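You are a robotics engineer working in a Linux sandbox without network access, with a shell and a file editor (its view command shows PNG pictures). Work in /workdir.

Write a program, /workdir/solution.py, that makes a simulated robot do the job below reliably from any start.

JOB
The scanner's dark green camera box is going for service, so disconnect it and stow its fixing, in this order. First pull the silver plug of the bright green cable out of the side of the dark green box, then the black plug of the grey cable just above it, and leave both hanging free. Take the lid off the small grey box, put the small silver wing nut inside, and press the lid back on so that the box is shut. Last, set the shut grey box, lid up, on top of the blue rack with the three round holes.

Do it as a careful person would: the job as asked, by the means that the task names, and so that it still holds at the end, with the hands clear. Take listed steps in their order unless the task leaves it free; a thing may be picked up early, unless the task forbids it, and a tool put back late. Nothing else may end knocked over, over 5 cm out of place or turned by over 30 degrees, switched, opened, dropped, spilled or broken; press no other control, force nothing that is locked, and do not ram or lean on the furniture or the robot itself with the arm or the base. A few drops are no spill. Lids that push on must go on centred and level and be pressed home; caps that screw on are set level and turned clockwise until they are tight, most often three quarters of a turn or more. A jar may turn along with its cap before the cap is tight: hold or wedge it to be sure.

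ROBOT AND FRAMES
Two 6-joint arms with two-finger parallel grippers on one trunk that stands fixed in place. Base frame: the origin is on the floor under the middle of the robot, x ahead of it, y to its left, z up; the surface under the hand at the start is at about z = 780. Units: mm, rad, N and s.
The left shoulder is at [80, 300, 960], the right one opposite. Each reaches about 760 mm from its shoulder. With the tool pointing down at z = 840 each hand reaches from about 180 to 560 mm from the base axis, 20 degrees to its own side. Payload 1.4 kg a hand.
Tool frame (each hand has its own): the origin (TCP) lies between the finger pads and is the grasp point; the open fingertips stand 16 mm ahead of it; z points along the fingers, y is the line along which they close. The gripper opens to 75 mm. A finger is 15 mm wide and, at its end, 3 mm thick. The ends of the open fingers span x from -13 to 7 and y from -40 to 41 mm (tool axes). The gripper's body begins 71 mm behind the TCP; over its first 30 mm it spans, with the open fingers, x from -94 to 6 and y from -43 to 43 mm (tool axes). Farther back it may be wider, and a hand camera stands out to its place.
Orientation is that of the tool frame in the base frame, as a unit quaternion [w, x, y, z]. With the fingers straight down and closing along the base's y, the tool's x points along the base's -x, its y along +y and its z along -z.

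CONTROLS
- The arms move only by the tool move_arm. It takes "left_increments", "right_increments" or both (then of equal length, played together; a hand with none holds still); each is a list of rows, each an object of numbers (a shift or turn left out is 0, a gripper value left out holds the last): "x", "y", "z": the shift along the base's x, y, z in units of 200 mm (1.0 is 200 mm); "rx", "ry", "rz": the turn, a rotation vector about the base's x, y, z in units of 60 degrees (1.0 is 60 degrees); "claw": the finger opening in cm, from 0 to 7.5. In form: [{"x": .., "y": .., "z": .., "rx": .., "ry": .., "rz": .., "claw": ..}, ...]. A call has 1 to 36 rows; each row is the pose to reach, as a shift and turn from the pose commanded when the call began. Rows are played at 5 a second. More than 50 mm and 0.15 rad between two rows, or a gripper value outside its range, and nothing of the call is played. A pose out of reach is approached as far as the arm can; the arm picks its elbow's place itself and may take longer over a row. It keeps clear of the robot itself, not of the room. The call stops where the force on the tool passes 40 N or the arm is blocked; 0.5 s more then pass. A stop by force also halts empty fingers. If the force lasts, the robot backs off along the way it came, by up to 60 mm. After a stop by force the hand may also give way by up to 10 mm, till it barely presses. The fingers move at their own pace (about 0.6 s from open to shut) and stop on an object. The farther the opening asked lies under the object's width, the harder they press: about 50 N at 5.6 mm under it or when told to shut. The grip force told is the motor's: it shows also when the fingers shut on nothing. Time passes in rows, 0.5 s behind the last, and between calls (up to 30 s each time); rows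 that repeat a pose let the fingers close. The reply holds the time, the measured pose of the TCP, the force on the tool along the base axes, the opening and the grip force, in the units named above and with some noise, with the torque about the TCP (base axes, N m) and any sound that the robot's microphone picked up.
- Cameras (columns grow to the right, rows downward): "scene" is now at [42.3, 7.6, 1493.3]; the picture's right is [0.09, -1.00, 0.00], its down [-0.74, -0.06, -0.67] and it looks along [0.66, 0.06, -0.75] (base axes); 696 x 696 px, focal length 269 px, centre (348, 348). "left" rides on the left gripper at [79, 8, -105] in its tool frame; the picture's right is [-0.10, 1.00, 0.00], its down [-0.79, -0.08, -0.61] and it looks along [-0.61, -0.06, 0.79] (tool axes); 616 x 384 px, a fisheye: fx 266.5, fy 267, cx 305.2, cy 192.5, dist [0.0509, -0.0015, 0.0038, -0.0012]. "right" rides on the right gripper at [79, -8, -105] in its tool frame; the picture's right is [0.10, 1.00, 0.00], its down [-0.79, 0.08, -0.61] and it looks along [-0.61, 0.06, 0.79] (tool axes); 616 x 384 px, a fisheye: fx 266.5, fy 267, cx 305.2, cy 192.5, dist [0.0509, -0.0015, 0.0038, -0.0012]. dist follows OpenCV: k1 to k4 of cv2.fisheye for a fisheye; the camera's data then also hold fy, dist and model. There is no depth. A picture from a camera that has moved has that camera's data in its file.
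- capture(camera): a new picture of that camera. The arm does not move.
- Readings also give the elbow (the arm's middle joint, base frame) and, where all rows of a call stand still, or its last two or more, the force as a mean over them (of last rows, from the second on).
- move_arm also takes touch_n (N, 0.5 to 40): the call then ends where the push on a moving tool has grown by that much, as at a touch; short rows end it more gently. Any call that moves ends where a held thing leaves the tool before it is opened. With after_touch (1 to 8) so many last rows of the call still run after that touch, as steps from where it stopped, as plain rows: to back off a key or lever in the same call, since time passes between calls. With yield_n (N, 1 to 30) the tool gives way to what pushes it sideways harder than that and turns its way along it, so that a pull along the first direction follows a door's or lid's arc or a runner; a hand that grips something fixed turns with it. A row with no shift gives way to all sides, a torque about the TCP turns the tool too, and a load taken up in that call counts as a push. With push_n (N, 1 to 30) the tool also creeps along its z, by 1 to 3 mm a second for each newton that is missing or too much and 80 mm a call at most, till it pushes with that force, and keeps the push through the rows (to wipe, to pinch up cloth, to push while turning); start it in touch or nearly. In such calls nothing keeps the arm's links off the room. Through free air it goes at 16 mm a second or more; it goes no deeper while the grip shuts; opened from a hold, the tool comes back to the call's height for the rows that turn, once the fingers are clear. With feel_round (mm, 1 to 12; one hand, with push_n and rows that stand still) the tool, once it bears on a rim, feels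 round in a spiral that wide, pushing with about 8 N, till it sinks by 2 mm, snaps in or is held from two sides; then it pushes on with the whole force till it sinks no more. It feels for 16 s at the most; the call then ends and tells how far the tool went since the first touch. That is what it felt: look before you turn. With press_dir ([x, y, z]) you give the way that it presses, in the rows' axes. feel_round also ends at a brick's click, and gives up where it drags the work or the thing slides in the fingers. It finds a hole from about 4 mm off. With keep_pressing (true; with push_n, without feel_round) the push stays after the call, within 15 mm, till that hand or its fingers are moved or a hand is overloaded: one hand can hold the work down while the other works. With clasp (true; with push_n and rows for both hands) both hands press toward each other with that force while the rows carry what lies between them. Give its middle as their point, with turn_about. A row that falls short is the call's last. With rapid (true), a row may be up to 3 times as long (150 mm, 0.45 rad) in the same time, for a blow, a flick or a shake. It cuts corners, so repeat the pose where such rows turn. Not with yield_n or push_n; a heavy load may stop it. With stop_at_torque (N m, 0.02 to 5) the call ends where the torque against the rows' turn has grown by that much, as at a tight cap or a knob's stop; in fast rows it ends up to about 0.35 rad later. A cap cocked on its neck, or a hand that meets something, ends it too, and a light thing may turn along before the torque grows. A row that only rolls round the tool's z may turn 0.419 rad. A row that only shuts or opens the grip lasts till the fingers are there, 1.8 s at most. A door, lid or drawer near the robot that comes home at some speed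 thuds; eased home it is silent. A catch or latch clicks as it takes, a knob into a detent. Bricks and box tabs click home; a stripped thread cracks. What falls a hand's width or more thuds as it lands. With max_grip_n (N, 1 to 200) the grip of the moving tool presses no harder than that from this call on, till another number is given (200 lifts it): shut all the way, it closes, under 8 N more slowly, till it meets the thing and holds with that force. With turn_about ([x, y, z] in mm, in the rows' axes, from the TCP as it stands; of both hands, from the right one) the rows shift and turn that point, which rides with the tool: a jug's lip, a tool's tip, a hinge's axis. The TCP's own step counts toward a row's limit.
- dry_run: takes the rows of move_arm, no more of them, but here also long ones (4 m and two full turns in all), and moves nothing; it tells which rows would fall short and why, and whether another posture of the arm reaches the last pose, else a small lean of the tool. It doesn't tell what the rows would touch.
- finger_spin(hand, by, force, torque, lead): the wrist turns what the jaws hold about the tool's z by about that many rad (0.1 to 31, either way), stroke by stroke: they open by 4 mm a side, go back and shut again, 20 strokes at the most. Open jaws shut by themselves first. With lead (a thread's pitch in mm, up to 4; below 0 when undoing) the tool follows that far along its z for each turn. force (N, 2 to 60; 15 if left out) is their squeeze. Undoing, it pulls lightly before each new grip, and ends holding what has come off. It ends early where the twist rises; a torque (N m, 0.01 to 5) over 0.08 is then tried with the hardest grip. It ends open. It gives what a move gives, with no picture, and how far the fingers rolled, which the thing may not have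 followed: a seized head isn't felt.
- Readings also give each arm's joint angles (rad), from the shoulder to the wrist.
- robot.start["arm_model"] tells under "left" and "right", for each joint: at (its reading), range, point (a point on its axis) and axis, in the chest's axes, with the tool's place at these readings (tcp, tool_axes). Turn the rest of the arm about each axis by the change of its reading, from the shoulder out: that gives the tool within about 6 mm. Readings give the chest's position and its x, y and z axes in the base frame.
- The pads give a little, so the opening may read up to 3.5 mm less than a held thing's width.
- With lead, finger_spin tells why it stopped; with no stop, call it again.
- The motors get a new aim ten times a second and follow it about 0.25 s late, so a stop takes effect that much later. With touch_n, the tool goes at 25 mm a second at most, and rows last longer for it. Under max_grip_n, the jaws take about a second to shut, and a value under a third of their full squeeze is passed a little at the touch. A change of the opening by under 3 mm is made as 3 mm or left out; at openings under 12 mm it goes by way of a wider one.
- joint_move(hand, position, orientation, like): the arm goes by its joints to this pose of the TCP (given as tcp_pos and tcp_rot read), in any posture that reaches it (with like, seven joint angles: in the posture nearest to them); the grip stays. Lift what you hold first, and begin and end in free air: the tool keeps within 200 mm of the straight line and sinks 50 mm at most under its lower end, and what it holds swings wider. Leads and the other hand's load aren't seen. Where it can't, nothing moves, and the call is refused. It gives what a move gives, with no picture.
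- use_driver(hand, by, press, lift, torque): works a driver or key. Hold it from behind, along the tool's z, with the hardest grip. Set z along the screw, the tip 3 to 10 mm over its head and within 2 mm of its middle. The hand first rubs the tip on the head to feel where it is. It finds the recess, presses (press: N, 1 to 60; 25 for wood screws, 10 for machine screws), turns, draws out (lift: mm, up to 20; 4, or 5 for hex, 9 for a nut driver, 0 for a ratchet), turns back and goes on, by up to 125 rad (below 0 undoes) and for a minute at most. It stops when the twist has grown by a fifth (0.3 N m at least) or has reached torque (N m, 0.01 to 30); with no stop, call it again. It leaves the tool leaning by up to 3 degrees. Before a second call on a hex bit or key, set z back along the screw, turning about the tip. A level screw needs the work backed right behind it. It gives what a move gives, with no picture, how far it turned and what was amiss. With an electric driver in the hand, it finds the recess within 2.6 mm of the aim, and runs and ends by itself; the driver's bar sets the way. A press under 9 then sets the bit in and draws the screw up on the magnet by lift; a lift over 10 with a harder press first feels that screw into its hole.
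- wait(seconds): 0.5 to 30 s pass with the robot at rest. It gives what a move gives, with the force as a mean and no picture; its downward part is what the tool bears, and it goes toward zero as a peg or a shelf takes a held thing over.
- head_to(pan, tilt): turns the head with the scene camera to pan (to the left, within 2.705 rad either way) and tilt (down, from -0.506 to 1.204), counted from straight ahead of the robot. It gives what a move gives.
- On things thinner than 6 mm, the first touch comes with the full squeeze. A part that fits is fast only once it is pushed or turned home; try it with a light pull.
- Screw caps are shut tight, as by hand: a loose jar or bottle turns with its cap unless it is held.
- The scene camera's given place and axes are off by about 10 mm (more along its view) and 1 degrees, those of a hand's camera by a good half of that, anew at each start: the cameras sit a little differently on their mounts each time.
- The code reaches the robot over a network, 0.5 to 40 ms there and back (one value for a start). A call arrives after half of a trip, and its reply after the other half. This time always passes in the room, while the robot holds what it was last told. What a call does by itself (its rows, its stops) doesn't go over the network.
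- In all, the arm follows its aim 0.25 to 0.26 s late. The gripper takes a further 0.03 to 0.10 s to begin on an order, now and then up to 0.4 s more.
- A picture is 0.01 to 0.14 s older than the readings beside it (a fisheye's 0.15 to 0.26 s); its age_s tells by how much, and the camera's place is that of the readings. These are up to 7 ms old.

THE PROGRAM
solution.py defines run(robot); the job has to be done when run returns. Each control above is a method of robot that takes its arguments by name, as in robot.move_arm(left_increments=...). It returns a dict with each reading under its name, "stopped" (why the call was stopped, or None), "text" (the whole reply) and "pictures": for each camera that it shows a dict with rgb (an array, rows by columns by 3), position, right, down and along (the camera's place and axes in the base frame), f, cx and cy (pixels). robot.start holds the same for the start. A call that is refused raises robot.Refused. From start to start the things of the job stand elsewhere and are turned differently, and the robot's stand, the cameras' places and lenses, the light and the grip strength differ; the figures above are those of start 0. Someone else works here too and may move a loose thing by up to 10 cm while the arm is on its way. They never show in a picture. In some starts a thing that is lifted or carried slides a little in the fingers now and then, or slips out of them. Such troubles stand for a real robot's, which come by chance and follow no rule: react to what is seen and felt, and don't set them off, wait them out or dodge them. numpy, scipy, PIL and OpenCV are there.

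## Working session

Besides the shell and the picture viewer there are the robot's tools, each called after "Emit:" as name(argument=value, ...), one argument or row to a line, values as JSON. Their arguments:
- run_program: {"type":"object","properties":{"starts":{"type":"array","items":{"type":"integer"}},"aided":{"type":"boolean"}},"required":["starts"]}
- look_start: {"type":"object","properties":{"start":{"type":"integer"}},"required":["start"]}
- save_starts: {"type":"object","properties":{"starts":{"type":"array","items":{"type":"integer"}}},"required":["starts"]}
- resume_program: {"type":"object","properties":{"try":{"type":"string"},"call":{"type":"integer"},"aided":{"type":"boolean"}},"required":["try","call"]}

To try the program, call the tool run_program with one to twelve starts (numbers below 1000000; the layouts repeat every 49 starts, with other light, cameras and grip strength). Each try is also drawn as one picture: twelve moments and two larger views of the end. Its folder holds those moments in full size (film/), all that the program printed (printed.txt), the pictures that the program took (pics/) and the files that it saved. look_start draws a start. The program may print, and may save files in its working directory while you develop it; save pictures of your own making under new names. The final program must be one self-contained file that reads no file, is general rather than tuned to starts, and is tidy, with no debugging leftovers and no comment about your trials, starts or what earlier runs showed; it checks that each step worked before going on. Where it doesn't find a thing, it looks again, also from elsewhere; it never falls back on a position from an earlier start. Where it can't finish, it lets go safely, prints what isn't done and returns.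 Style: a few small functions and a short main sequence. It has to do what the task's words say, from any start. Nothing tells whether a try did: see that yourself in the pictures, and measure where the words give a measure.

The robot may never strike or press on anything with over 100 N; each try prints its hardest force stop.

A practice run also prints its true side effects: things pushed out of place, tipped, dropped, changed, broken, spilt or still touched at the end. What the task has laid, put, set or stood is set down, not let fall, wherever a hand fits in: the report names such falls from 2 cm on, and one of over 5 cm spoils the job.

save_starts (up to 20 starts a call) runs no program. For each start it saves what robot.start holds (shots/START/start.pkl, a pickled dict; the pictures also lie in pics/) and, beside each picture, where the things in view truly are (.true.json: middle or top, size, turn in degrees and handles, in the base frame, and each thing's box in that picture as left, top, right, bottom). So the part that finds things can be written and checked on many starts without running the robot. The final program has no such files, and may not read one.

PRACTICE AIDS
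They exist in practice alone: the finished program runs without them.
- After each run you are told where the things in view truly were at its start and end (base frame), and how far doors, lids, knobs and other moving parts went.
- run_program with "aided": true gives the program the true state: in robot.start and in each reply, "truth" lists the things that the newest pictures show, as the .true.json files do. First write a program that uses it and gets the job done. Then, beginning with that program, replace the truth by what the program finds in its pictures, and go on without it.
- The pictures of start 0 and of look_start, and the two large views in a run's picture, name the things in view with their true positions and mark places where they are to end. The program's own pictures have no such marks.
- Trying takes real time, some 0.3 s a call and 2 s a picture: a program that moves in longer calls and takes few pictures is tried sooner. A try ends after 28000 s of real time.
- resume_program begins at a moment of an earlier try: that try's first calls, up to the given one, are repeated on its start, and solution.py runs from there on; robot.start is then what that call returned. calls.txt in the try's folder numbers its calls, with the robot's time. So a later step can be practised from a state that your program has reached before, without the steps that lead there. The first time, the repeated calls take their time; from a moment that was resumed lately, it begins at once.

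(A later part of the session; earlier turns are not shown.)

```bash
cd /workdir && cat src/j_box.py
```

```text
# ---------------------------------------------------------------- the box and the nut

def brace(helper, gap=0.0):
    """The pose, in the box's frame, in which a shut hand bears on the box's end wall."""
    fingertip = frame([-55 - gap, 0, -22], pointing(0, 55, 90 * helper.sign))
    return frame(rotation=turn(z=90 - 90 * helper.sign)) @ fingertip @ frame([0, 0, -15])


def opening_plans(scene, room):
    """Ways to grip the box and to stand it where the other hand can brace it."""
    box = scene.poses[SHUT_BOX]
    for hand, point in itertools.product(scene.hands, scene.spots):
        helper = scene.other(hand)
        spot = frame([*point[:2], RIM], turn(z=helper.yaw_to(point) + 90 - 90 * helper.sign))
        cost = (2 * room.crowding(spot, SHUT_BOX.bulk) + norm(change(box, spot)[0]) / 150
                + max(helper.distance_to(spot) - 580, 0) / 25 + 2 * (hand is not scene.nearest(scene.poses[RACK])))
        for yaw, lean in itertools.product((90, 270), (10, 20, 30, 40, 50)):
            stances = [(helper, spot @ brace(helper)), (hand, box @ handle(yaw, lean)),
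                       (hand, spot @ handle(90, lean)), (helper, spot @ brace(helper, 45))]
            yield cost + (lean / 10 - 2) ** 2, stances, (hand, yaw, lean, spot)


def prise(scene, hand):
    """The other hand holds the box down by the friction on its wall while this one pulls the lid up."""
    helper, box, grasp = scene.other(hand), hand.pose @ hand.held, hand.pose
    helper.forget(doubt=16)
    travel(scene, helper, raised(box @ brace(helper, 50), 75))
    helper.sight(HELD_BOX, box)
    helper.grip(0)
    stance, hand.heard = box @ brace(helper), ""
    helper.reach(box @ brace(helper, 8), 10, 2)
    helper.move(stance, 4)
    with suppress(Failed):
        for push in itertools.takewhile(lambda _: "pop" not in hand.heard, (4, 7, *range(9, 19))):
            force, tip = box[:3, :3] @ [helper.sign, 0, -0.52] * push, place(stance, [0, 0, 15])
            play({hand: hand.aim_for(grasp, -force, tip), helper: helper.aim_for(stance, force, tip)}, 5)
    if "pop" in hand.heard:
        scene.loose.add(LID)
    play({hand: hand.aim_for(raised(grasp, 35)), helper: helper.aim_for(stance @ frame([0, 0, -60]))}, 10)
    helper.move(raised(stance @ frame([0, 0, -90]), 30), 20)
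    helper.forget()
    scene.park(helper)


def lid_plans(scene, hand, room):
    for point, aside in itertools.product(scene.spots, (0, -30, 30)):
        spot = frame([*point[:2], LID.level], turn(z=hand.yaw_to(point) + aside + 90 - bearing(hand.held[1, :3])))
        cost = 3 * room.crowding(spot, LID.bulk) + norm(point - hand.pose[:3, 3]) / 100
        yield cost, [(hand, spot @ inv(hand.held))], spot


def open_box(scene):
    """Takes the lid off and lays it on the table."""
    scene.survey()
    if LID in scene.poses:
        return
    room = scene.room(SHUT_BOX)
    hand, yaw, lean, spot = room.cheapest(opening_plans(scene, room))
    scene.poses[SHUT_BOX] = scene.poses[SHUT_BOX] @ frame(rotation=turn(z=yaw - 90))
    take(scene, hand, SHUT_BOX, 90, lean)
    if not stands_open(scene, hand):
        set_down(scene, hand, spot)
        hand.move(raised(hand.pose, 2))
        prise(scene, hand)
        if not stands_open(scene, hand):
            raise Failed("the lid stayed on")
    room = scene.room(LID)
    set_down(scene, hand, room.cheapest(lid_plans(scene, hand, room)))
    hand.release()


def hover(scene, hand, pose):
    """Holds the hand above a place, leaning only as far as it must to keep the wrist clear."""
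    room, above = scene.room(), np.array([*pose[:2, 3], TABLE + 115])
    stances = {lean: hand.within_reach(frame(above, pointing(hand.yaw_to(above), lean))) for lean in (10, 20, 30, 40)}
    travel(scene, hand, stances[min(stances, key=lambda lean: lean / 2 + room.crowding(stances[lean], PALM))])


def peer(scene, hand):
    """Looks into the open box and tells whether a small thing stands out on its floor."""
    box = scene.poses[OPEN_BOX]
    scene.park(scene.other(hand))
    hover(scene, hand, box)
    return glint(hand.sight(OPEN_BOX, box), box) > 0.33


def stowed(scene):
    scene.survey()
    return OPEN_BOX in scene.poses and peer(scene, scene.nearest(scene.poses[OPEN_BOX]))


def carrier(scene, pose):
    """The hand to fetch something from a pose: by choice one that reaches the box too."""
    return min(scene.hands, key=lambda hand: max(hand.distance_to(pose), min(hand.distance_to(scene.box()), 630)))


def shifting_plans(scene):
    box, room = scene.box(), scene.room()
    for point in scene.spots:
        spot = frame([*point[:2], RIM], box[:3, :3])
        cost = 3 * room.crowding(spot, OPEN_BOX.bulk) + max(hand.distance_to(spot) for hand in scene.hands) / 20
        for hand, yaw, lean in itertools.product(scene.hands, (90, 270), (20, 35)):
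            grasp = shifted(handle(yaw, lean), [54, 0, -22])
            yield cost, [(hand, box @ grasp), (hand, spot @ grasp)], (hand, grasp, spot)


def shift_box(scene):
    """Takes the open box by an end wall and stands it elsewhere, so that what lay next to it comes into view."""
    hand, grasp, spot = scene.room(OPEN_BOX).cheapest(shifting_plans(scene))
    peer(scene, hand)
    hand.reach(raised(scene.box() @ grasp, 35), 20)
    hand.reach(scene.box() @ grasp, 10)
    hand.close_on(OPEN_BOX, inv(grasp), (0.5, 8))
    hand.lift()
    set_down(scene, hand, spot)
    hand.release()


def seek_nut(scene):
    """Looks closely at one speck after another; gives the hand that has found the nut, and the nut's pose."""
    for surface in scene.surfaces():
        if scene.take_in(surface) and OPEN_BOX in scene.poses:
            for speck in scene.specks[:3]:
                hand = carrier(scene, speck)
                peer(scene, hand)
                hover(scene, hand, speck)
                nut = find_nut(hand.look(), speck[:3, 3], 40)
                if nut is not None:
                    return hand, nut
                scene.park(hand)
    if OPEN_BOX in scene.poses:
        shift_box(scene)
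    raise Failed("the wing nut is not to be seen")


def pinch(yaw, lean):
    """The tool's pose on the nut, with the fingertips just off the table."""
    return frame([0, 0, 7], pointing(yaw, lean)) @ frame([0, 0, -12])


def nut_plans(scene, hand, room):
    """Ways to grip the nut and to stand it in the box or, if that is too far, where the other hand can fetch it."""
    beds = [(0, raised(scene.box(), -43))]
    if hand.distance_to(scene.box()) > 600 and hand is not scene.nearest(scene.box()):
        beds.append((60, min(map(frame, scene.spots), key=lambda spot: room.crowding(spot, NUT.bulk) + max(
            either.distance_to(spot) for either in scene.hands) / 10)))
    turns = {0: 0, 15: 1, 165: 1, 30: 3, 150: 3, 90: 6}
    for yaw, flip, lean in itertools.product(turns, (0, 180), (5, 15, 25, 33, 40)):
        grasp = pinch(yaw + flip, lean)
        pick = scene.poses[NUT] @ grasp
        cost = (turns[yaw] + (lean / 10 - 1.5) ** 2
                + room.crowding(pick, gripper(52)) / 2 + room.crowding(raised(pick, 60), PALM))
        angles = (-15, 0, 15, 165, 180, 195) if yaw == 90 else range(0, 360, 15)   # a wide grip fits lengthwise only
        for (extra, spot), angle in itertools.product(beds, angles):
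            bed = spot @ frame(rotation=turn(z=angle))
            yield cost + extra, [(hand, pick), (hand, bed @ grasp)], (grasp, bed)


def carry_nut(scene):
    """Finds the nut, picks it up and sets it down again; tells whether that was in the box."""
    hand, nut = seek_nut(scene)
    room, scene.poses[NUT] = scene.room(NUT), nut
    grasp, bed = room.cheapest(nut_plans(scene, hand, room), 25)
    travel(scene, hand, raised(nut @ grasp, 55))
    seen = find_nut(hand.look(), nut[:3, 3], 20)
    if seen is None:
        raise Failed("the wing nut is not where it was seen")
    nut[:3, 3] = seen[:3, 3]
    hand.grip(52)
    hand.reach(raised(nut @ grasp, 22), 15, 2)
    hand.lower(nut @ grasp)
    hand.close_on(NUT, inv(grasp), (1, 42))
    scene.loose.add(NUT)
    hand.lift()
    set_down(scene, hand, bed)
    hand.release(hand.width + 12)
    return bed[2, 3] > TABLE


def stow_nut(scene):
    if NUT in scene.loose and stowed(scene):
        return
    if not (any(carry_nut(scene) for _ in scene.hands) and stowed(scene)):
        raise Failed("the wing nut is not in the box")


def handholds(scene, thing, leans):
    """Ways to grip the handle: cost, the hand with its pose, and the arguments for take."""
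    for hand, yaw, lean in itertools.product(scene.hands, (90, 270, 0, 180), leans):
        pose = scene.poses[thing] @ handle(yaw, lean)
        if hand.at_ease(pose):
            yield (lean / 10 - 2) ** 2 + 6 * (yaw % 180 == 0), (hand, pose), (hand, yaw, lean)


def moving_plans(scene, thing, goal):
    """Ways to bring a thing to a pose by the handle, either way round."""
    for cost, stance, (hand, yaw, lean) in handholds(scene, thing, (10, 20, 30, 40, 50)):
        for seat in (goal, goal @ frame(rotation=turn(z=180))):
            yield cost, [stance, (hand, seat @ handle(yaw, lean))], (hand, yaw, lean, seat)


def press_lid(scene, hand):
    """Lays the lid on the rim and presses on its middle, harder and harder until it snaps in or begins to slide."""
    box, hand.heard = scene.poses[OPEN_BOX], ""
    seat = box @ inv(hand.held)
    hand.reach(raised(seat, 10), 6, 1.2)
    sag = hand.sag
    hand.reach(raised(seat, 2), 6, 1.2)
    with suppress(Failed):
        for push in (2, *range(4, 29, 4)):
            if "snap" not in hand.heard and norm(change(hand.pose, seat)[0][:2]) < 7:
                play({hand: hand.aim_for(seat, -UP * push, box[:3, 3])}, 6)
    hand.sag = sag
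    hand.move(seat, 8)
    if "snap" in hand.heard:
        scene.loose.discard(LID)


def shut_box(scene):
    """Fetches the lid, sets it on the box centred and level, presses it home and tries it by lifting."""
    scene.survey()
    lid, box = (LID, OPEN_BOX) if LID in scene.poses else (SHUT_BOX, SHUT_BOX)
    hand, yaw, lean, seat = scene.room(lid, box).cheapest(moving_plans(scene, lid, scene.poses[box]))
    take(scene, hand, lid, yaw, lean)
    if lid is LID:
        scene.poses[box] = seat
        hand.lift()
        travel(scene, hand, raised(seat @ inv(hand.held), 35))
    presses = 0
    while stands_open(scene, hand) and presses < 4:
        press_lid(scene, hand)
        presses += 1
    if hand.load is LID and LID in scene.loose:
        raise Failed("the lid did not go home")
    scene.loose.discard(LID)
    hand.load, scene.poses = SHUT_BOX, {RACK: scene.poses[RACK], SHUT_BOX: scene.box()}
    set_down(scene, hand, scene.box())
    hand.release()


def present_box(scene):
    """Stands the box where the hand that is nearest to the rack can take it with a straight wrist."""
    taker, room = scene.nearest(scene.poses[RACK]), scene.room(SHUT_BOX)
    hand = scene.nearest(scene.box())
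    spots = [frame([*point[:2], RIM], turn(z=taker.yaw_to(point) - 90)) for point in scene.spots]
    spot = room.cheapest((2 * room.crowding(spot, SHUT_BOX.bulk) + abs(taker.distance_to(spot) - 480) / 10,
                          [(taker, spot @ handle(90, 64))], spot) for spot in spots if hand.distance_to(spot) < 600)
    hand, yaw, lean, seat = room.cheapest(moving_plans(scene, SHUT_BOX, spot))
    take(scene, hand, SHUT_BOX, yaw, lean)
    hand.lift()
    set_down(scene, hand, seat)
    hand.release()


def shelving_plans(scene):
    """Ways to stand the box on a web of the rack: by choice lengthwise across it, and tipped only to gain reach."""
    places = list(itertools.product(WEBS, range(-36, 37, 12), range(0, 360, 10)))
    for cost, stance, (hand, yaw, lean) in handholds(scene, SHUT_BOX, (10, 20, 30, 40, 48, 56, 64)):
        for (web, aside, angle), tip in itertools.product(places, (0, 7, 14) if lean > 60 else (0,)):
            tipped = turn(*turn(z=yaw)[:, 1] * -tip)
            spot = scene.poses[RACK] @ frame([web, aside, RIM - TABLE], turn(z=angle) @ tipped)
            if np.cos(np.radians(bearing(spot[:3, 0]) + yaw - hand.yaw_to(spot[:3, 3]))) > 0.7:
                yield (cost + aside ** 2 / 40 + 5 * np.cos(np.radians(angle)) ** 2 + 4 * tip,
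                       [(hand, spot @ handle(yaw, lean)), stance], (hand, yaw, lean, spot))


def plan_shelving(scene):
    """If no hand can bring the box from where it stands to the rack, the box is moved first."""
    scene.survey()
    with suppress(Failed):
        return scene.room(SHUT_BOX).cheapest(shelving_plans(scene))
    present_box(scene)
    scene.survey()
    return scene.room(SHUT_BOX).cheapest(shelving_plans(scene))


def on_web(scene, box):
    x, y, _ = place(inv(scene.poses[RACK]), box[:3, 3])
    return abs(y) < 47 and min(abs(x - web) for web in WEBS) < 22


def shelve_box(scene):
    """The empty hand first learns where it truly is above the rack; then it fetches the box and stands it there."""
    hand, yaw, lean, spot = plan_shelving(scene)
    rack, grasp = scene.poses[RACK], handle(yaw, lean)
    travel(scene, hand, raised(spot @ grasp, 50))
    hand.sight(RACK, rack)
    spot, learnt = hand.within_reach(spot @ grasp) @ inv(grasp), (hand.offset, hand.bias)
    if not on_web(scene, spot):
        raise Failed("the rack is out of reach")
    take(scene, hand, SHUT_BOX, yaw, lean)
    hand.lift()
    hand.assume(*learnt)
    travel(scene, hand, raised(spot @ inv(hand.held), 25))
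    if rack_moved(scene.look(scene.ahead()), rack):
        raise Failed("the rack is not where it was seen")
    set_down(scene, hand, spot)
    hand.release()
    scene.survey()
    if not on_web(scene, scene.box()):
        raise Failed("the box does not stand well on the rack")
```

```bash
cd /workdir && cp -r src dev/src_v9 && cat src/*.py > solution.py && cp solution.py dev/solution_v9_clean.py && python3 -c "import solution" && awk 'length>120' solution.py | wc -l && (python3 -m pyflakes solution.py 2>&1 | head) ; grep -n "RESUME\|open(\|truth\|imwrite" solution.py; wc -l solution.py; tail -c 200 solution.py
```

```text
0
python3.13: No module named pyflakes
947:def stands_open(scene, hand):
1101:    if not stands_open(scene, hand):
1105:        if not stands_open(scene, hand):
1270:    while stands_open(scene, hand) and presses < 4:
1382 solution.py
hat, step) in enumerate(STEPS):
        if not persist(scene, what, step):
            print("Not done:", "; ".join(what for what, _ in STEPS[done:]))
            return
    print("The job is done.")
```

Emit:
run_program(
  starts=[141,190,90,139,84,86,88,94,96,160,171,182],
)

```text
start 141: the program ran to its end; ended at 450 s after 293 calls; force stops 0; side effects: none; picture: runs/080_start141/film.png
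truly, at the start (base frame, mm): data plug middle [650.0, 226.0, 1226.0], turned -120.0 degrees; trigger plug middle [659.0, 231.0, 1268.0], turned -120.0 degrees; parts box middle [460.0, -109.0, 802.0], turned -90.0 degrees; wing nut middle [490.0, 31.0, 790.0], turned 167.0 degrees; blue component rack middle [606.0, -132.0, 830.0], turned -92.0 degrees; parts box lid middle [460.0, 341.0, 835.0], turned -90.0 degrees; parts box middle [460.0, 341.0, 802.0], turned -90.0 degrees; parts box lid middle [460.0, -109.0, 835.0], turned -90.0 degrees; black scanner lead middle [762.0, 447.0, 937.0]; spray can button middle [655.0, 615.0, 927.0], slid to -0.0 (shut 0.0, open 4.0); matting spray can middle [655.0, 615.0, 848.0], turned -90.0 degrees; black link cable middle [707.0, 389.0, 1161.0]; green data cable middle [654.0, 291.0, 1241.0]
truly, at the end (base frame, mm): data plug middle [652.0, 245.0, 1178.0], turned -129.0 degrees; trigger plug middle [658.0, 254.0, 1229.0], turned -124.0 degrees; parts box middle [599.0, -193.0, 848.0], turned -71.0 degrees; wing nut middle [597.0, -182.0, 840.0], turned 114.0 degrees; blue component rack middle [606.0, -132.0, 830.0], turned -92.0 degrees; gauge block middle [420.0, 770.0, 794.0], turned -85.0 degrees; parts box lid middle [460.0, 341.0, 835.0], turned -90.0 degrees
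truly, parts that move: spray can button slides from 0 (shut) to 4 (open) mm: -0 at the start, -0 to -0 on the way, -0 at the end; camera box data socket slides from 0 (shut) to 0 (open) mm: -0 at the start, -0 to -0 on the way, 0 at the end; camera box trigger socket slides from 0 (shut) to 0 (open) mm: 0 at the start, 0 to 0 on the way, 0 at the end
Could not take the lid off the box: a move ended early: stopped in row 4 (right hand): the held thing left the tool; the commanded pose is now the measured one
Could not let go: a move ended early: stopped in row 1 (right hand): the held thing left the tool; the commanded pose is now the measured one
The job is done.

start 190: the program ran to its end; ended at 390 s after 278 calls; force stops 0; side effects: none; picture: runs/080_start190/film.png
truly, at the start (base frame, mm): data plug middle [650.0, 226.0, 1226.0], turned -120.0 degrees; trigger plug middle [659.0, 231.0, 1268.0], turned -120.0 degrees; parts box middle [460.0, -109.0, 802.0], turned -90.0 degrees; wing nut middle [490.0, 31.0, 790.0], turned 167.0 degrees; blue component rack middle [606.0, -132.0, 830.0], turned -92.0 degrees; parts box lid middle [460.0, 341.0, 835.0], turned -90.0 degrees; parts box middle [460.0, 341.0, 802.0], turned -90.0 degrees; parts box lid middle [460.0, -109.0, 835.0], turned -90.0 degrees; black scanner lead middle [762.0, 447.0, 937.0]; spray can button middle [655.0, 615.0, 927.0], slid to -0.0 (shut 0.0, open 4.0); matting spray can middle [655.0, 615.0, 848.0], turned -90.0 degrees; black link cable middle [707.0, 389.0, 1161.0]; green data cable middle [654.0, 291.0, 1241.0]
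truly, at the end (base frame, mm): data plug middle [653.0, 245.0, 1178.0], turned -128.0 degrees; trigger plug middle [659.0, 252.0, 1229.0], turned -124.0 degrees; parts box middle [606.0, -198.0, 848.0], turned -62.0 degrees; wing nut middle [594.0, -206.0, 840.0], turned -154.0 degrees; blue component rack middle [606.0, -132.0, 830.0], turned -91.0 degrees; gauge block middle [420.0, 770.0, 794.0], turned -85.0 degrees; parts box lid middle [460.0, 341.0, 835.0], turned -90.0 degrees
truly, parts that move: spray can button slides from 0 (shut) to 4 (open) mm: -0 at the start, -0 to -0 on the way, -0 at the end; camera box data socket slides from 0 (shut) to 0 (open) mm: -0 at the start, -0 to -0 on the way, 0 at the end; camera box trigger socket slides from 0 (shut) to 0 (open) mm: 0 at the start, 0 to 0 on the way, 0 at the end
The job is done.

start 90: the program ran to its end; ended at 366 s after 263 calls; force stops 0; side effects: none; picture: runs/080_start90/film.png
truly, at the start (base frame, mm): data plug middle [600.0, 226.0, 1226.0], turned -120.0 degrees; trigger plug middle [609.0, 231.0, 1268.0], turned -120.0 degrees; parts box middle [410.0, -10.0, 802.0], turned -90.0 degrees; wing nut middle [538.0, 142.0, 790.0], turned -28.0 degrees; blue component rack middle [633.0, -108.0, 830.0], turned 86.0 degrees; parts box lid middle [410.0, 440.0, 835.0], turned -90.0 degrees; parts box middle [410.0, 440.0, 802.0], turned -90.0 degrees; parts box lid middle [410.0, -10.0, 835.0], turned -90.0 degrees; black scanner lead middle [712.0, 447.0, 937.0]; spray can button middle [605.0, 615.0, 927.0], slid to -0.0 (shut 0.0, open 4.0); matting spray can middle [605.0, 615.0, 848.0], turned -90.0 degrees; black link cable middle [657.0, 389.0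, 1161.0]; green data cable middle [604.0, 291.0, 1241.0]; camera box data socket middle [629.0, 209.0, 1226.0], slid to -0.0 (shut 0.0, open 0.0); grey trigger cable middle [604.0, 282.0, 1270.0]
truly, at the end (base frame, mm): data plug middle [603.0, 245.0, 1178.0], turned -128.0 degrees; trigger plug middle [607.0, 253.0, 1234.0], turned -123.0 degrees; parts box middle [628.0, -167.0, 848.0], turned -66.0 degrees; wing nut middle [627.0, -174.0, 840.0], turned -67.0 degrees; blue component rack middle [633.0, -108.0, 830.0], turned 85.0 degrees; parts box lid middle [410.0, 440.0, 835.0], turned -90.0 degrees; gauge block middle [370.0, 770.0, 794.0], turned -85.0 degrees; parts box middle [410.0, 440.0, 802.0], turned -90.0 degrees; gauge block middle [370.0, 835.0, 791.0], turned -89.0 degrees; gauge block tray middle [370.0, 835.0, 784.0], turned -90.0 degrees
truly, parts that move: spray can button slides from 0 (shut) to 4 (open) mm: -0 at the start, -0 to -0 on the way, -0 at the end; camera box data socket slides from 0 (shut) to 0 (open) mm: -0 at the start, -0 to -0 on the way, 0 at the end; camera box trigger socket slides from 0 (shut) to 0 (open) mm: 0 at the start, 0 to 0 on the way, 0 at the end
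The job is done.

start 139: the program ran to its end; ended at 370 s after 260 calls; force stops 0; side effects: none; picture: runs/080_start139/film.png
truly, at the start (base frame, mm): data plug middle [600.0, 226.0, 1226.0], turned -120.0 degrees; trigger plug middle [609.0, 231.0, 1268.0], turned -120.0 degrees; parts box middle [410.0, -10.0, 802.0], turned -90.0 degrees; wing nut middle [538.0, 142.0, 790.0], turned -28.0 degrees; blue component rack middle [633.0, -108.0, 830.0], turned 86.0 degrees; parts box lid middle [410.0, 440.0, 835.0], turned -90.0 degrees; parts box middle [410.0, 440.0, 802.0], turned -90.0 degrees; parts box lid middle [410.0, -10.0, 835.0], turned -90.0 degrees; black scanner lead middle [712.0, 447.0, 937.0]; spray can button middle [605.0, 615.0, 927.0], slid to -0.0 (shut 0.0, open 4.0); matting spray can middle [605.0, 615.0, 848.0], turned -90.0 degrees; black link cable middle [657.0, 389.0, 1161.0]; green data cable middle [604.0, 291.0, 1241.0]; camera box data socket middle [629.0, 209.0, 1226.0], slid to -0.0 (shut 0.0, open 0.0); grey trigger cable middle [604.0, 282.0, 1270.0]
truly, at the end (base frame, mm): data plug middle [603.0, 245.0, 1178.0], turned -128.0 degrees; trigger plug middle [604.0, 252.0, 1232.0], turned -130.0 degrees; parts box middle [633.0, -173.0, 848.0], turned -64.0 degrees; wing nut middle [638.0, -176.0, 840.0], turned -64.0 degrees; blue component rack middle [633.0, -108.0, 830.0], turned 86.0 degrees; gauge block middle [370.0, 770.0, 794.0], turned -85.0 degrees; parts box lid middle [410.0, 440.0, 835.0], turned -90.0 degrees; parts box middle [410.0, 440.0, 802.0], turned -90.0 degrees; gauge block tray middle [370.0, 835.0, 784.0], turned -90.0 degrees
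truly, parts that move: spray can button slides from 0 (shut) to 4 (open) mm: -0 at the start, -0 to -0 on the way, -0 at the end; camera box data socket slides from 0 (shut) to 0 (open) mm: -0 at the start, -0 to -0 on the way, 0 at the end; camera box trigger socket slides from 0 (shut) to 0 (open) mm: 0 at the start, 0 to 0 on the way, 0 at the end
The job is done.

start 84: the program ran to its end; ended at 356 s after 256 calls; force stops 0; side effects: none; picture: runs/080_start84/film.png
truly, at the start (base frame, mm): data plug middle [650.0, 226.0, 1226.0], turned -120.0 degrees; trigger plug middle [659.0, 231.0, 1268.0], turned -120.0 degrees; parts box middle [460.0, -15.0, 802.0], turned -90.0 degrees; wing nut middle [541.0, 189.0, 790.0], turned 160.0 degrees; blue component rack middle [619.0, -190.0, 830.0], turned 97.0 degrees; parts box lid middle [460.0, 435.0, 835.0], turned -90.0 degrees; parts box middle [460.0, 435.0, 802.0], turned -90.0 degrees; parts box lid middle [460.0, -15.0, 835.0], turned -90.0 degrees; black scanner lead middle [762.0, 447.0, 937.0]; spray can button middle [655.0, 615.0, 927.0], slid to -0.0 (shut 0.0, open 4.0); matting spray can middle [655.0, 615.0, 848.0], turned -90.0 degrees; black link cable middle [707.0, 389.0, 1161.0]; green data cable middle [654.0, 291.0, 1241.0]
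truly, at the end (base frame, mm): data plug middle [653.0, 245.0, 1178.0], turned -128.0 degrees; trigger plug middle [656.0, 253.0, 1232.0], turned -125.0 degrees; parts box middle [616.0, -133.0, 848.0], turned -63.0 degrees; wing nut middle [618.0, -135.0, 840.0], turned 117.0 degrees; blue component rack middle [619.0, -190.0, 830.0], turned 97.0 degrees; gauge block middle [420.0, 770.0, 794.0], turned -85.0 degrees; parts box lid middle [460.0, 435.0, 835.0], turned -90.0 degrees
truly, parts that move: spray can button slides from 0 (shut) to 4 (open) mm: -0 at the start, -0 to -0 on the way, -0 at the end; camera box data socket slides from 0 (shut) to 0 (open) mm: -0 at the start, -0 to -0 on the way, 0 at the end; camera box trigger socket slides from 0 (shut) to 0 (open) mm: 0 at the start, 0 to 0 on the way, 0 at the end
The job is done.

start 86: the program ran to its end; ended at 366 s after 262 calls; force stops 0; side effects: none; picture: runs/080_start86/film.png
truly, at the start (base frame, mm): data plug middle [650.0, 176.0, 1226.0], turned -120.0 degrees; trigger plug middle [659.0, 181.0, 1268.0], turned -120.0 degrees; parts box middle [460.0, -254.0, 802.0], turned -90.0 degrees; wing nut middle [539.0, -169.0, 790.0], turned 90.0 degrees; blue component rack middle [732.0, -291.0, 830.0], turned 7.0 degrees; parts box lid middle [460.0, -254.0, 835.0], turned -90.0 degrees; parts box lid middle [460.0, 196.0, 835.0], turned -90.0 degrees; parts box middle [460.0, 196.0, 802.0], turned -90.0 degrees; matting spray can middle [655.0, 565.0, 848.0], turned -90.0 degrees; spray can button middle [655.0, 565.0, 927.0], slid to -0.0 (shut 0.0, open 4.0); black scanner lead middle [762.0, 397.0, 937.0]; black link cable middle [707.0, 339.0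, 1161.0]; gauge block middle [420.0, 720.0, 794.0], turned -85.0 degrees; green data cable middle [654.0, 241.0, 1241.0]
truly, at the end (base frame, mm): data plug middle [653.0, 195.0, 1178.0], turned -128.0 degrees; trigger plug middle [656.0, 198.0, 1233.0], turned -126.0 degrees; parts box middle [675.0, -300.0, 848.0], turned -82.0 degrees; wing nut middle [678.0, -301.0, 840.0], turned 97.0 degrees; blue component rack middle [732.0, -291.0, 830.0], turned 7.0 degrees; gauge block middle [420.0, 720.0, 794.0], turned -85.0 degrees; gauge block middle [420.0, 785.0, 791.0], turned -89.0 degrees
truly, parts that move: spray can button slides from 0 (shut) to 4 (open) mm: -0 at the start, -0 to -0 on the way, -0 at the end; camera box data socket slides from 0 (shut) to 0 (open) mm: -0 at the start, -0 to -0 on the way, 0 at the end; camera box trigger socket slides from 0 (shut) to 0 (open) mm: 0 at the start, 0 to 0 on the way, 0 at the end
The job is done.

start 88: the program ran to its end; ended at 365 s after 261 calls; force stops 0; side effects: none; picture: runs/080_start88/film.png
truly, at the start (base frame, mm): data plug middle [650.0, 276.0, 1226.0], turned -120.0 degrees; trigger plug middle [659.0, 281.0, 1268.0], turned -120.0 degrees; parts box middle [460.0, -75.0, 802.0], turned -90.0 degrees; wing nut middle [449.0, 73.0, 790.0], turned 136.0 degrees; blue component rack middle [697.0, -139.0, 830.0], turned -70.0 degrees; parts box lid middle [460.0, 375.0, 835.0], turned -90.0 degrees; parts box middle [460.0, 375.0, 802.0], turned -90.0 degrees; parts box lid middle [460.0, -75.0, 835.0], turned -90.0 degrees; black scanner lead middle [762.0, 497.0, 937.0]; black link cable middle [707.0, 439.0, 1161.0]; green data cable middle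 [654.0, 341.0, 1241.0]; camera box data socket middle [679.0, 259.0, 1226.0], slid to -0.0 (shut 0.0, open 0.0)
truly, at the end (base frame, mm): data plug middle [653.0, 295.0, 1178.0], turned -128.0 degrees; trigger plug middle [656.0, 298.0, 1232.0], turned -126.0 degrees; parts box middle [668.0, -88.0, 848.0], turned -70.0 degrees; wing nut middle [662.0, -93.0, 840.0], turned 110.0 degrees; blue component rack middle [697.0, -139.0, 830.0], turned -70.0 degrees
truly, parts that move: camera box data socket slides from 0 (shut) to 0 (open) mm: -0 at the start, -0 to -0 on the way, 0 at the end; camera box trigger socket slides from 0 (shut) to 0 (open) mm: 0 at the start, 0 to 0 on the way, 0 at the end
The job is done.

start 94: the program ran to its end; ended at 361 s after 248 calls; force stops 0; side effects: none; picture: runs/080_start94/film.png
truly, at the start (base frame, mm): data plug middle [650.0, 226.0, 1226.0], turned -120.0 degrees; trigger plug middle [659.0, 231.0, 1268.0], turned -120.0 degrees; parts box middle [460.0, 18.0, 802.0], turned -90.0 degrees; wing nut middle [405.0, 121.0, 790.0], turned -93.0 degrees; blue component rack middle [706.0, -73.0, 830.0], turned 119.0 degrees; parts box lid middle [460.0, 468.0, 835.0], turned -90.0 degrees; parts box middle [460.0, 468.0, 802.0], turned -90.0 degrees; parts box lid middle [460.0, 18.0, 835.0], turned -90.0 degrees; black scanner lead middle [762.0, 447.0, 937.0]; spray can button middle [655.0, 615.0, 927.0], slid to -0.0 (shut 0.0, open 4.0); matting spray can middle [655.0, 615.0, 848.0], turned -90.0 degrees; black link cable middle [707.0, 389.0, 1161.0]; green data cable middle [654.0, 291.0, 1241.0]; camera box data socket middle [679.0, 209.0, 1226.0], slid to -0.0 (shut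 0.0, open 0.0)
truly, at the end (base frame, mm): data plug middle [653.0, 245.0, 1178.0], turned -129.0 degrees; trigger plug middle [657.0, 251.0, 1231.0], turned -125.0 degrees; parts box middle [668.0, -21.0, 848.0], turned -71.0 degrees; blue component rack middle [706.0, -73.0, 830.0], turned 119.0 degrees; parts box lid middle [460.0, 468.0, 835.0], turned -90.0 degrees; gauge block middle [420.0, 770.0, 794.0], turned -85.0 degrees; parts box middle [460.0, 468.0, 802.0], turned -90.0 degrees
truly, parts that move: spray can button slides from 0 (shut) to 4 (open) mm: -0 at the start, -0 to -0 on the way, -0 at the end; camera box data socket slides from 0 (shut) to 0 (open) mm: -0 at the start, -0 to -0 on the way, 0 at the end; camera box trigger socket slides from 0 (shut) to 0 (open) mm: 0 at the start, 0 to 0 on the way, 0 at the end
The job is done.

start 96: the program ran to its end; ended at 356 s after 254 calls; force stops 0; side effects: none; picture: runs/080_start96/film.png
truly, at the start (base frame, mm): data plug middle [650.0, 226.0, 1226.0], turned -120.0 degrees; trigger plug middle [659.0, 231.0, 1268.0], turned -120.0 degrees; parts box middle [460.0, -193.0, 802.0], turned -90.0 degrees; wing nut middle [387.0, -94.0, 790.0], turned 0.0 degrees; blue component rack middle [773.0, -265.0, 830.0], turned 142.0 degrees; parts box lid middle [460.0, 257.0, 835.0], turned -90.0 degrees; parts box middle [460.0, 257.0, 802.0], turned -90.0 degrees; parts box lid middle [460.0, -193.0, 835.0], turned -90.0 degrees; black scanner lead middle [762.0, 447.0, 937.0]; spray can button middle [655.0, 615.0, 927.0], slid to -0.0 (shut 0.0, open 4.0); matting spray can middle [655.0, 615.0, 848.0], turned -90.0 degrees; black link cable middle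 [707.0, 389.0, 1161.0]; green data cable middle [654.0, 291.0, 1241.0]
truly, at the end (base frame, mm): data plug middle [653.0, 245.0, 1178.0], turned -128.0 degrees; trigger plug middle [656.0, 250.0, 1232.0], turned -126.0 degrees; parts box middle [728.0, -227.0, 848.0], turned -79.0 degrees; wing nut middle [724.0, -223.0, 840.0], turned 10.0 degrees; blue component rack middle [773.0, -265.0, 830.0], turned 142.0 degrees; gauge block middle [420.0, 770.0, 794.0], turned -85.0 degrees
truly, parts that move: spray can button slides from 0 (shut) to 4 (open) mm: -0 at the start, -0 to -0 on the way, -0 at the end; camera box data socket slides from 0 (shut) to 0 (open) mm: -0 at the start, -0 to -0 on the way, 0 at the end; camera box trigger socket slides from 0 (shut) to 0 (open) mm: 0 at the start, 0 to 0 on the way, 0 at the end
The job is done.

start 160: the program ran to its end; ended at 436 s after 267 calls; force stops 0; side effects: none; picture: runs/080_start160/film.png
truly, at the start (base frame, mm): data plug middle [655.0, -335.0, 1226.0], turned -165.0 degrees; trigger plug middle [665.0, -338.0, 1268.0], turned -165.0 degrees; parts box middle [366.0, -436.0, 802.0], turned -135.0 degrees; wing nut middle [477.0, -320.0, 790.0], turned -57.0 degrees; blue component rack middle [511.0, -663.0, 830.0], turned 47.0 degrees; parts box lid middle [366.0, -436.0, 835.0], turned -135.0 degrees; parts box lid middle [684.0, -118.0, 835.0], turned -135.0 degrees; parts box middle [684.0, -118.0, 802.0], turned -135.0 degrees; camera box data socket middle [663.0, -368.0, 1226.0], slid to -0.0 (shut 0.0, open 0.0)
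truly, at the end (base frame, mm): data plug middle [670.0, -323.0, 1178.0], turned -174.0 degrees; trigger plug middle [681.0, -312.0, 1232.0], turned -173.0 degrees; parts box middle [556.0, -625.0, 848.0], turned -110.0 degrees; wing nut middle [552.0, -627.0, 840.0], turned -21.0 degrees; blue component rack middle [511.0, -663.0, 830.0], turned 47.0 degrees
truly, parts that move: camera box data socket slides from 0 (shut) to 0 (open) mm: -0 at the start, -0 to -0 on the way, 0 at the end; camera box trigger socket slides from 0 (shut) to 0 (open) mm: 0 at the start, 0 to 0 on the way, 0 at the end; turning ring rack turns from 0 (shut) to 180 (open) degrees: -0 at the start, -0 to -0 on the way, -0 at the end
The job is done.

start 171: the program ran to its end; ended at 442 s after 289 calls; force stops 0; side effects: none; picture: runs/080_start171/film.png
truly, at the start (base frame, mm): data plug middle [650.0, 226.0, 1226.0], turned -120.0 degrees; trigger plug middle [659.0, 231.0, 1268.0], turned -120.0 degrees; parts box middle [460.0, 37.0, 802.0], turned -90.0 degrees; wing nut middle [427.0, 215.0, 790.0], turned -81.0 degrees; blue component rack middle [642.0, -211.0, 830.0], turned -72.0 degrees; parts box lid middle [460.0, 487.0, 835.0], turned -90.0 degrees; parts box middle [460.0, 487.0, 802.0], turned -90.0 degrees; parts box lid middle [460.0, 37.0, 835.0], turned -90.0 degrees; black scanner lead middle [762.0, 447.0, 937.0]; spray can button middle [655.0, 615.0, 927.0], slid to -0.0 (shut 0.0, open 4.0); matting spray can middle [655.0, 615.0, 848.0], turned -90.0 degrees; black link cable middle [707.0, 389.0, 1161.0]; green data cable middle [654.0, 291.0, 1241.0]
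truly, at the end (base frame, mm): data plug middle [653.0, 245.0, 1178.0], turned -129.0 degrees; trigger plug middle [656.0, 250.0, 1232.0], turned -125.0 degrees; parts box middle [625.0, -152.0, 848.0], turned -164.0 degrees; blue component rack middle [642.0, -211.0, 830.0], turned -72.0 degrees; parts box lid middle [460.0, 487.0, 835.0], turned -90.0 degrees; gauge block middle [420.0, 770.0, 794.0], turned -85.0 degrees
truly, parts that move: spray can button slides from 0 (shut) to 4 (open) mm: -0 at the start, -0 to -0 on the way, -0 at the end; camera box data socket slides from 0 (shut) to 0 (open) mm: -0 at the start, -0 to -0 on the way, 0 at the end; camera box trigger socket slides from 0 (shut) to 0 (open) mm: 0 at the start, 0 to 0 on the way, 0 at the end
Could not put the wing nut in the box: the wing nut is not where it was seen
The job is done.

start 182: the program ran to its end; ended at 392 s after 265 calls; force stops 0; side effects: none; picture: runs/080_start182/film.png
truly, at the start (base frame, mm): data plug middle [650.0, 226.0, 1226.0], turned -120.0 degrees; trigger plug middle [659.0, 231.0, 1268.0], turned -120.0 degrees; parts box middle [460.0, -15.0, 802.0], turned -90.0 degrees; wing nut middle [541.0, 189.0, 790.0], turned 160.0 degrees; blue component rack middle [619.0, -190.0, 830.0], turned 97.0 degrees; parts box lid middle [460.0, 435.0, 835.0], turned -90.0 degrees; parts box middle [460.0, 435.0, 802.0], turned -90.0 degrees; parts box lid middle [460.0, -15.0, 835.0], turned -90.0 degrees; black scanner lead middle [762.0, 447.0, 937.0]; spray can button middle [655.0, 615.0, 927.0], slid to -0.0 (shut 0.0, open 4.0); matting spray can middle [655.0, 615.0, 848.0], turned -90.0 degrees; black link cable middle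 [707.0, 389.0, 1161.0]; green data cable middle [654.0, 291.0, 1241.0]
truly, at the end (base frame, mm): data plug middle [653.0, 245.0, 1178.0], turned -128.0 degrees; trigger plug middle [656.0, 251.0, 1232.0], turned -125.0 degrees; parts box middle [632.0, -251.0, 848.0], turned -83.0 degrees; wing nut middle [627.0, -257.0, 840.0], turned 94.0 degrees; blue component rack middle [619.0, -190.0, 830.0], turned 97.0 degrees; gauge block middle [420.0, 770.0, 794.0], turned -85.0 degrees; parts box lid middle [460.0, 435.0, 835.0], turned -90.0 degrees; parts box middle [460.0, 435.0, 802.0], turned -90.0 degrees
truly, parts that move: spray can button slides from 0 (shut) to 4 (open) mm: -0 at the start, -0 to -0 on the way, -0 at the end; camera box data socket slides from 0 (shut) to 0 (open) mm: -0 at the start, -0 to -0 on the way, 0 at the end; camera box trigger socket slides from 0 (shut) to 0 (open) mm: 0 at the start, 0 to 0 on the way, -0 at the end
The job is done.
```

```bash
cd /workdir && cat dev/verify.py && python dev/verify.py 080_start141 080_start190 080_start90 080_start139 080_start84 080_start86 080_start88 080_start94 080_start96 080_start160 080_start171 080_start182; python -c "
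from PIL import Image; print(Image.open('dev/verify.png').size)"
```

```text
import sys, glob, json, os
import numpy as np, cv2
from PIL import Image
rows=[]
for run in sys.argv[1:]:
    fs=sorted(glob.glob(f'runs/{run}/pics/*.png'))
    sc=[i for i,f in enumerate(fs) if f.endswith('scene.png')]
    peeks=[fs[a+1] for a,b in zip(sc,sc[1:]) if b==a+2]
    g=lambda f:(255*(np.array(Image.open(f).convert('RGB'))/255)**.65).astype(np.uint8)
    peek=cv2.resize(g(peeks[-1])[0:260,135:482],(400,300),interpolation=cv2.INTER_CUBIC) if peeks else np.zeros((300,400,3),np.uint8)
    last=g(fs[sc[-1]]); raw=np.array(Image.open(fs[sc[-1]]).convert('RGB')).astype(float)+5
    sys.path.insert(0,'.'); import solution as S
    meta=json.load(open(fs[sc[-1]][:-4]+'.json')); meta['rgb']=raw-5
    v=S.View(meta)
    def crop(c,w,h):
        x=int(np.clip(c[0]-w/2,0,696-w)); y=int(np.clip(c[1]-h/2,0,696-h))
        return last[y:y+h,x:x+w]
    bl=[p for p in S.blobs(cv2.morphologyEx(np.uint8(v.colours['blue']),cv2.MORPH_CLOSE,np.ones((25,25))),300) if p.mean(0)[1]>260]
    gr=S.blobs(v.colours['green'],1500)[0]
    rack=cv2.resize(crop(bl[0].mean(0),200,120),(500,300),interpolation=cv2.INTER_CUBIC)
    pl=cv2.resize(crop(gr.mean(0)+[-50,20],200,200),(300,300),interpolation=cv2.INTER_CUBIC)
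    row=np.hstack([peek,rack,pl]); cv2.putText(row,run,(3,14),0,.5,(255,255,0),1); rows.append(row)
Image.fromarray(np.vstack(rows)).save('dev/verify.png')
(1200, 3600)
```

View /workdir/dev/verify.png

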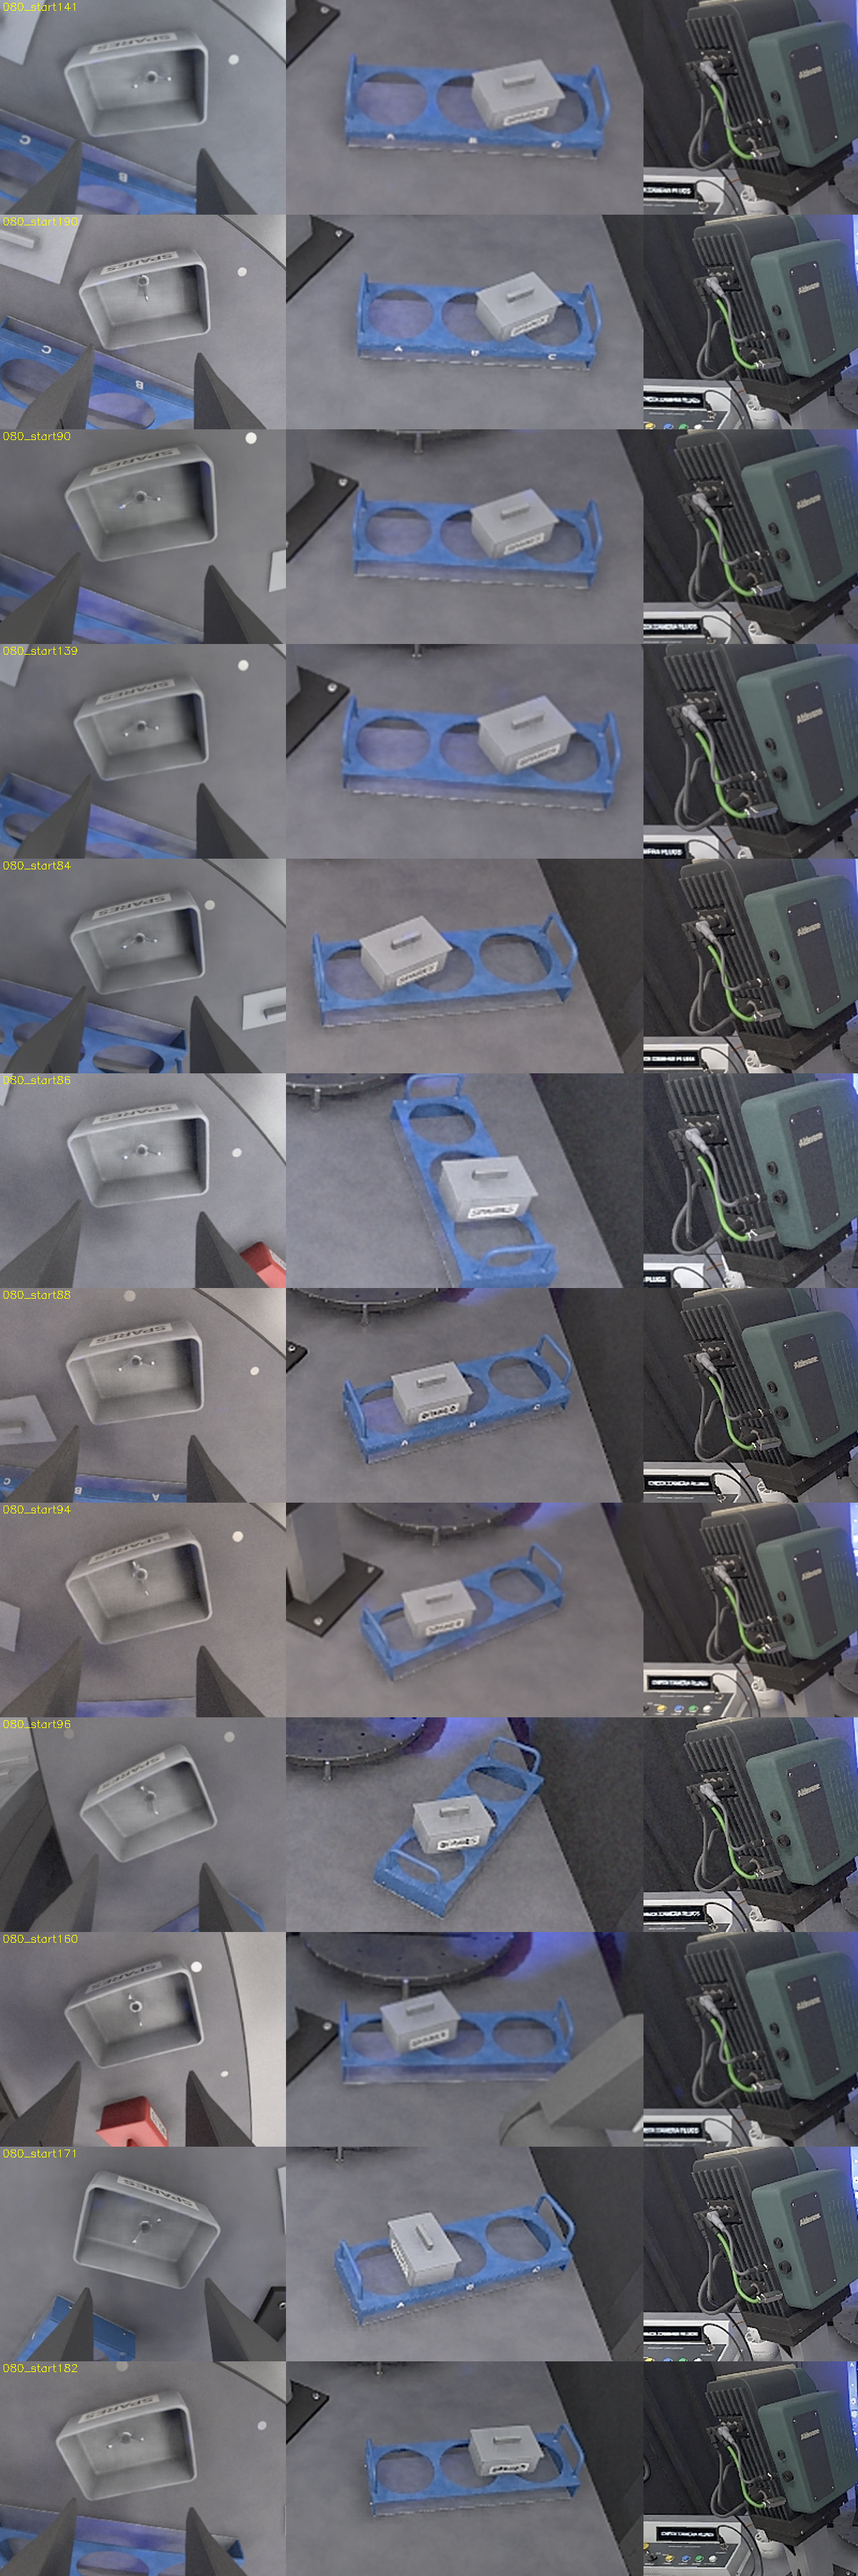

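```bash
cd /workdir && ls runs/080_start141 && grep -n "left the tool" runs/080_start141/calls.txt | cut -c1-260; sed -n 75,125p runs/080_start141/calls.txt | cut -c1-200
```

```text
calls.txt
film
film.png
pics
printed.txt
solution.py
75 127.0 s move_arm
76 128.6 s move_arm
77 129.3 s move_arm
78 130.3 s wait
79 130.4 s capture
80 135.3 s move_arm
81 136.0 s move_arm
82 137.1 s wait
83 137.1 s capture
84 141.2 s move_arm
85 142.3 s move_arm
86 143.8 s move_arm
87 145.1 s move_arm
88 145.9 s move_arm
89 146.6 s move_arm
90 147.7 s wait
91 147.7 s capture
92 149.8 s move_arm
93 151.6 s move_arm
94 152.3 s move_arm
95 153.1 s move_arm
96 154.0 s move_arm
97 154.7 s move_arm
98 156.1 s move_arm
99 156.8 s move_arm
100 157.5 s move_arm
101 162.4 s move_arm
102 163.2 s move_arm
103 166.6 s move_arm
104 167.3 s move_arm
105 168.1 s move_arm
106 169.1 s wait
107 169.1 s capture
108 176.1 s move_arm
109 178.2 s move_arm
110 179.0 s move_arm
111 179.9 s move_arm
112 181.7 s move_arm
113 183.0 s move_arm
114 184.2 s move_arm
115 185.1 s move_arm
116 186.0 s move_arm
117 187.0 s move_arm
118 189.3 s move_arm
119 190.4 s move_arm
120 193.8 s move_arm
121 198.5 s move_arm
122 199.7 s move_arm
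123 200.4 s move_arm
124 201.2 s move_arm
125 202.2 s wait
```

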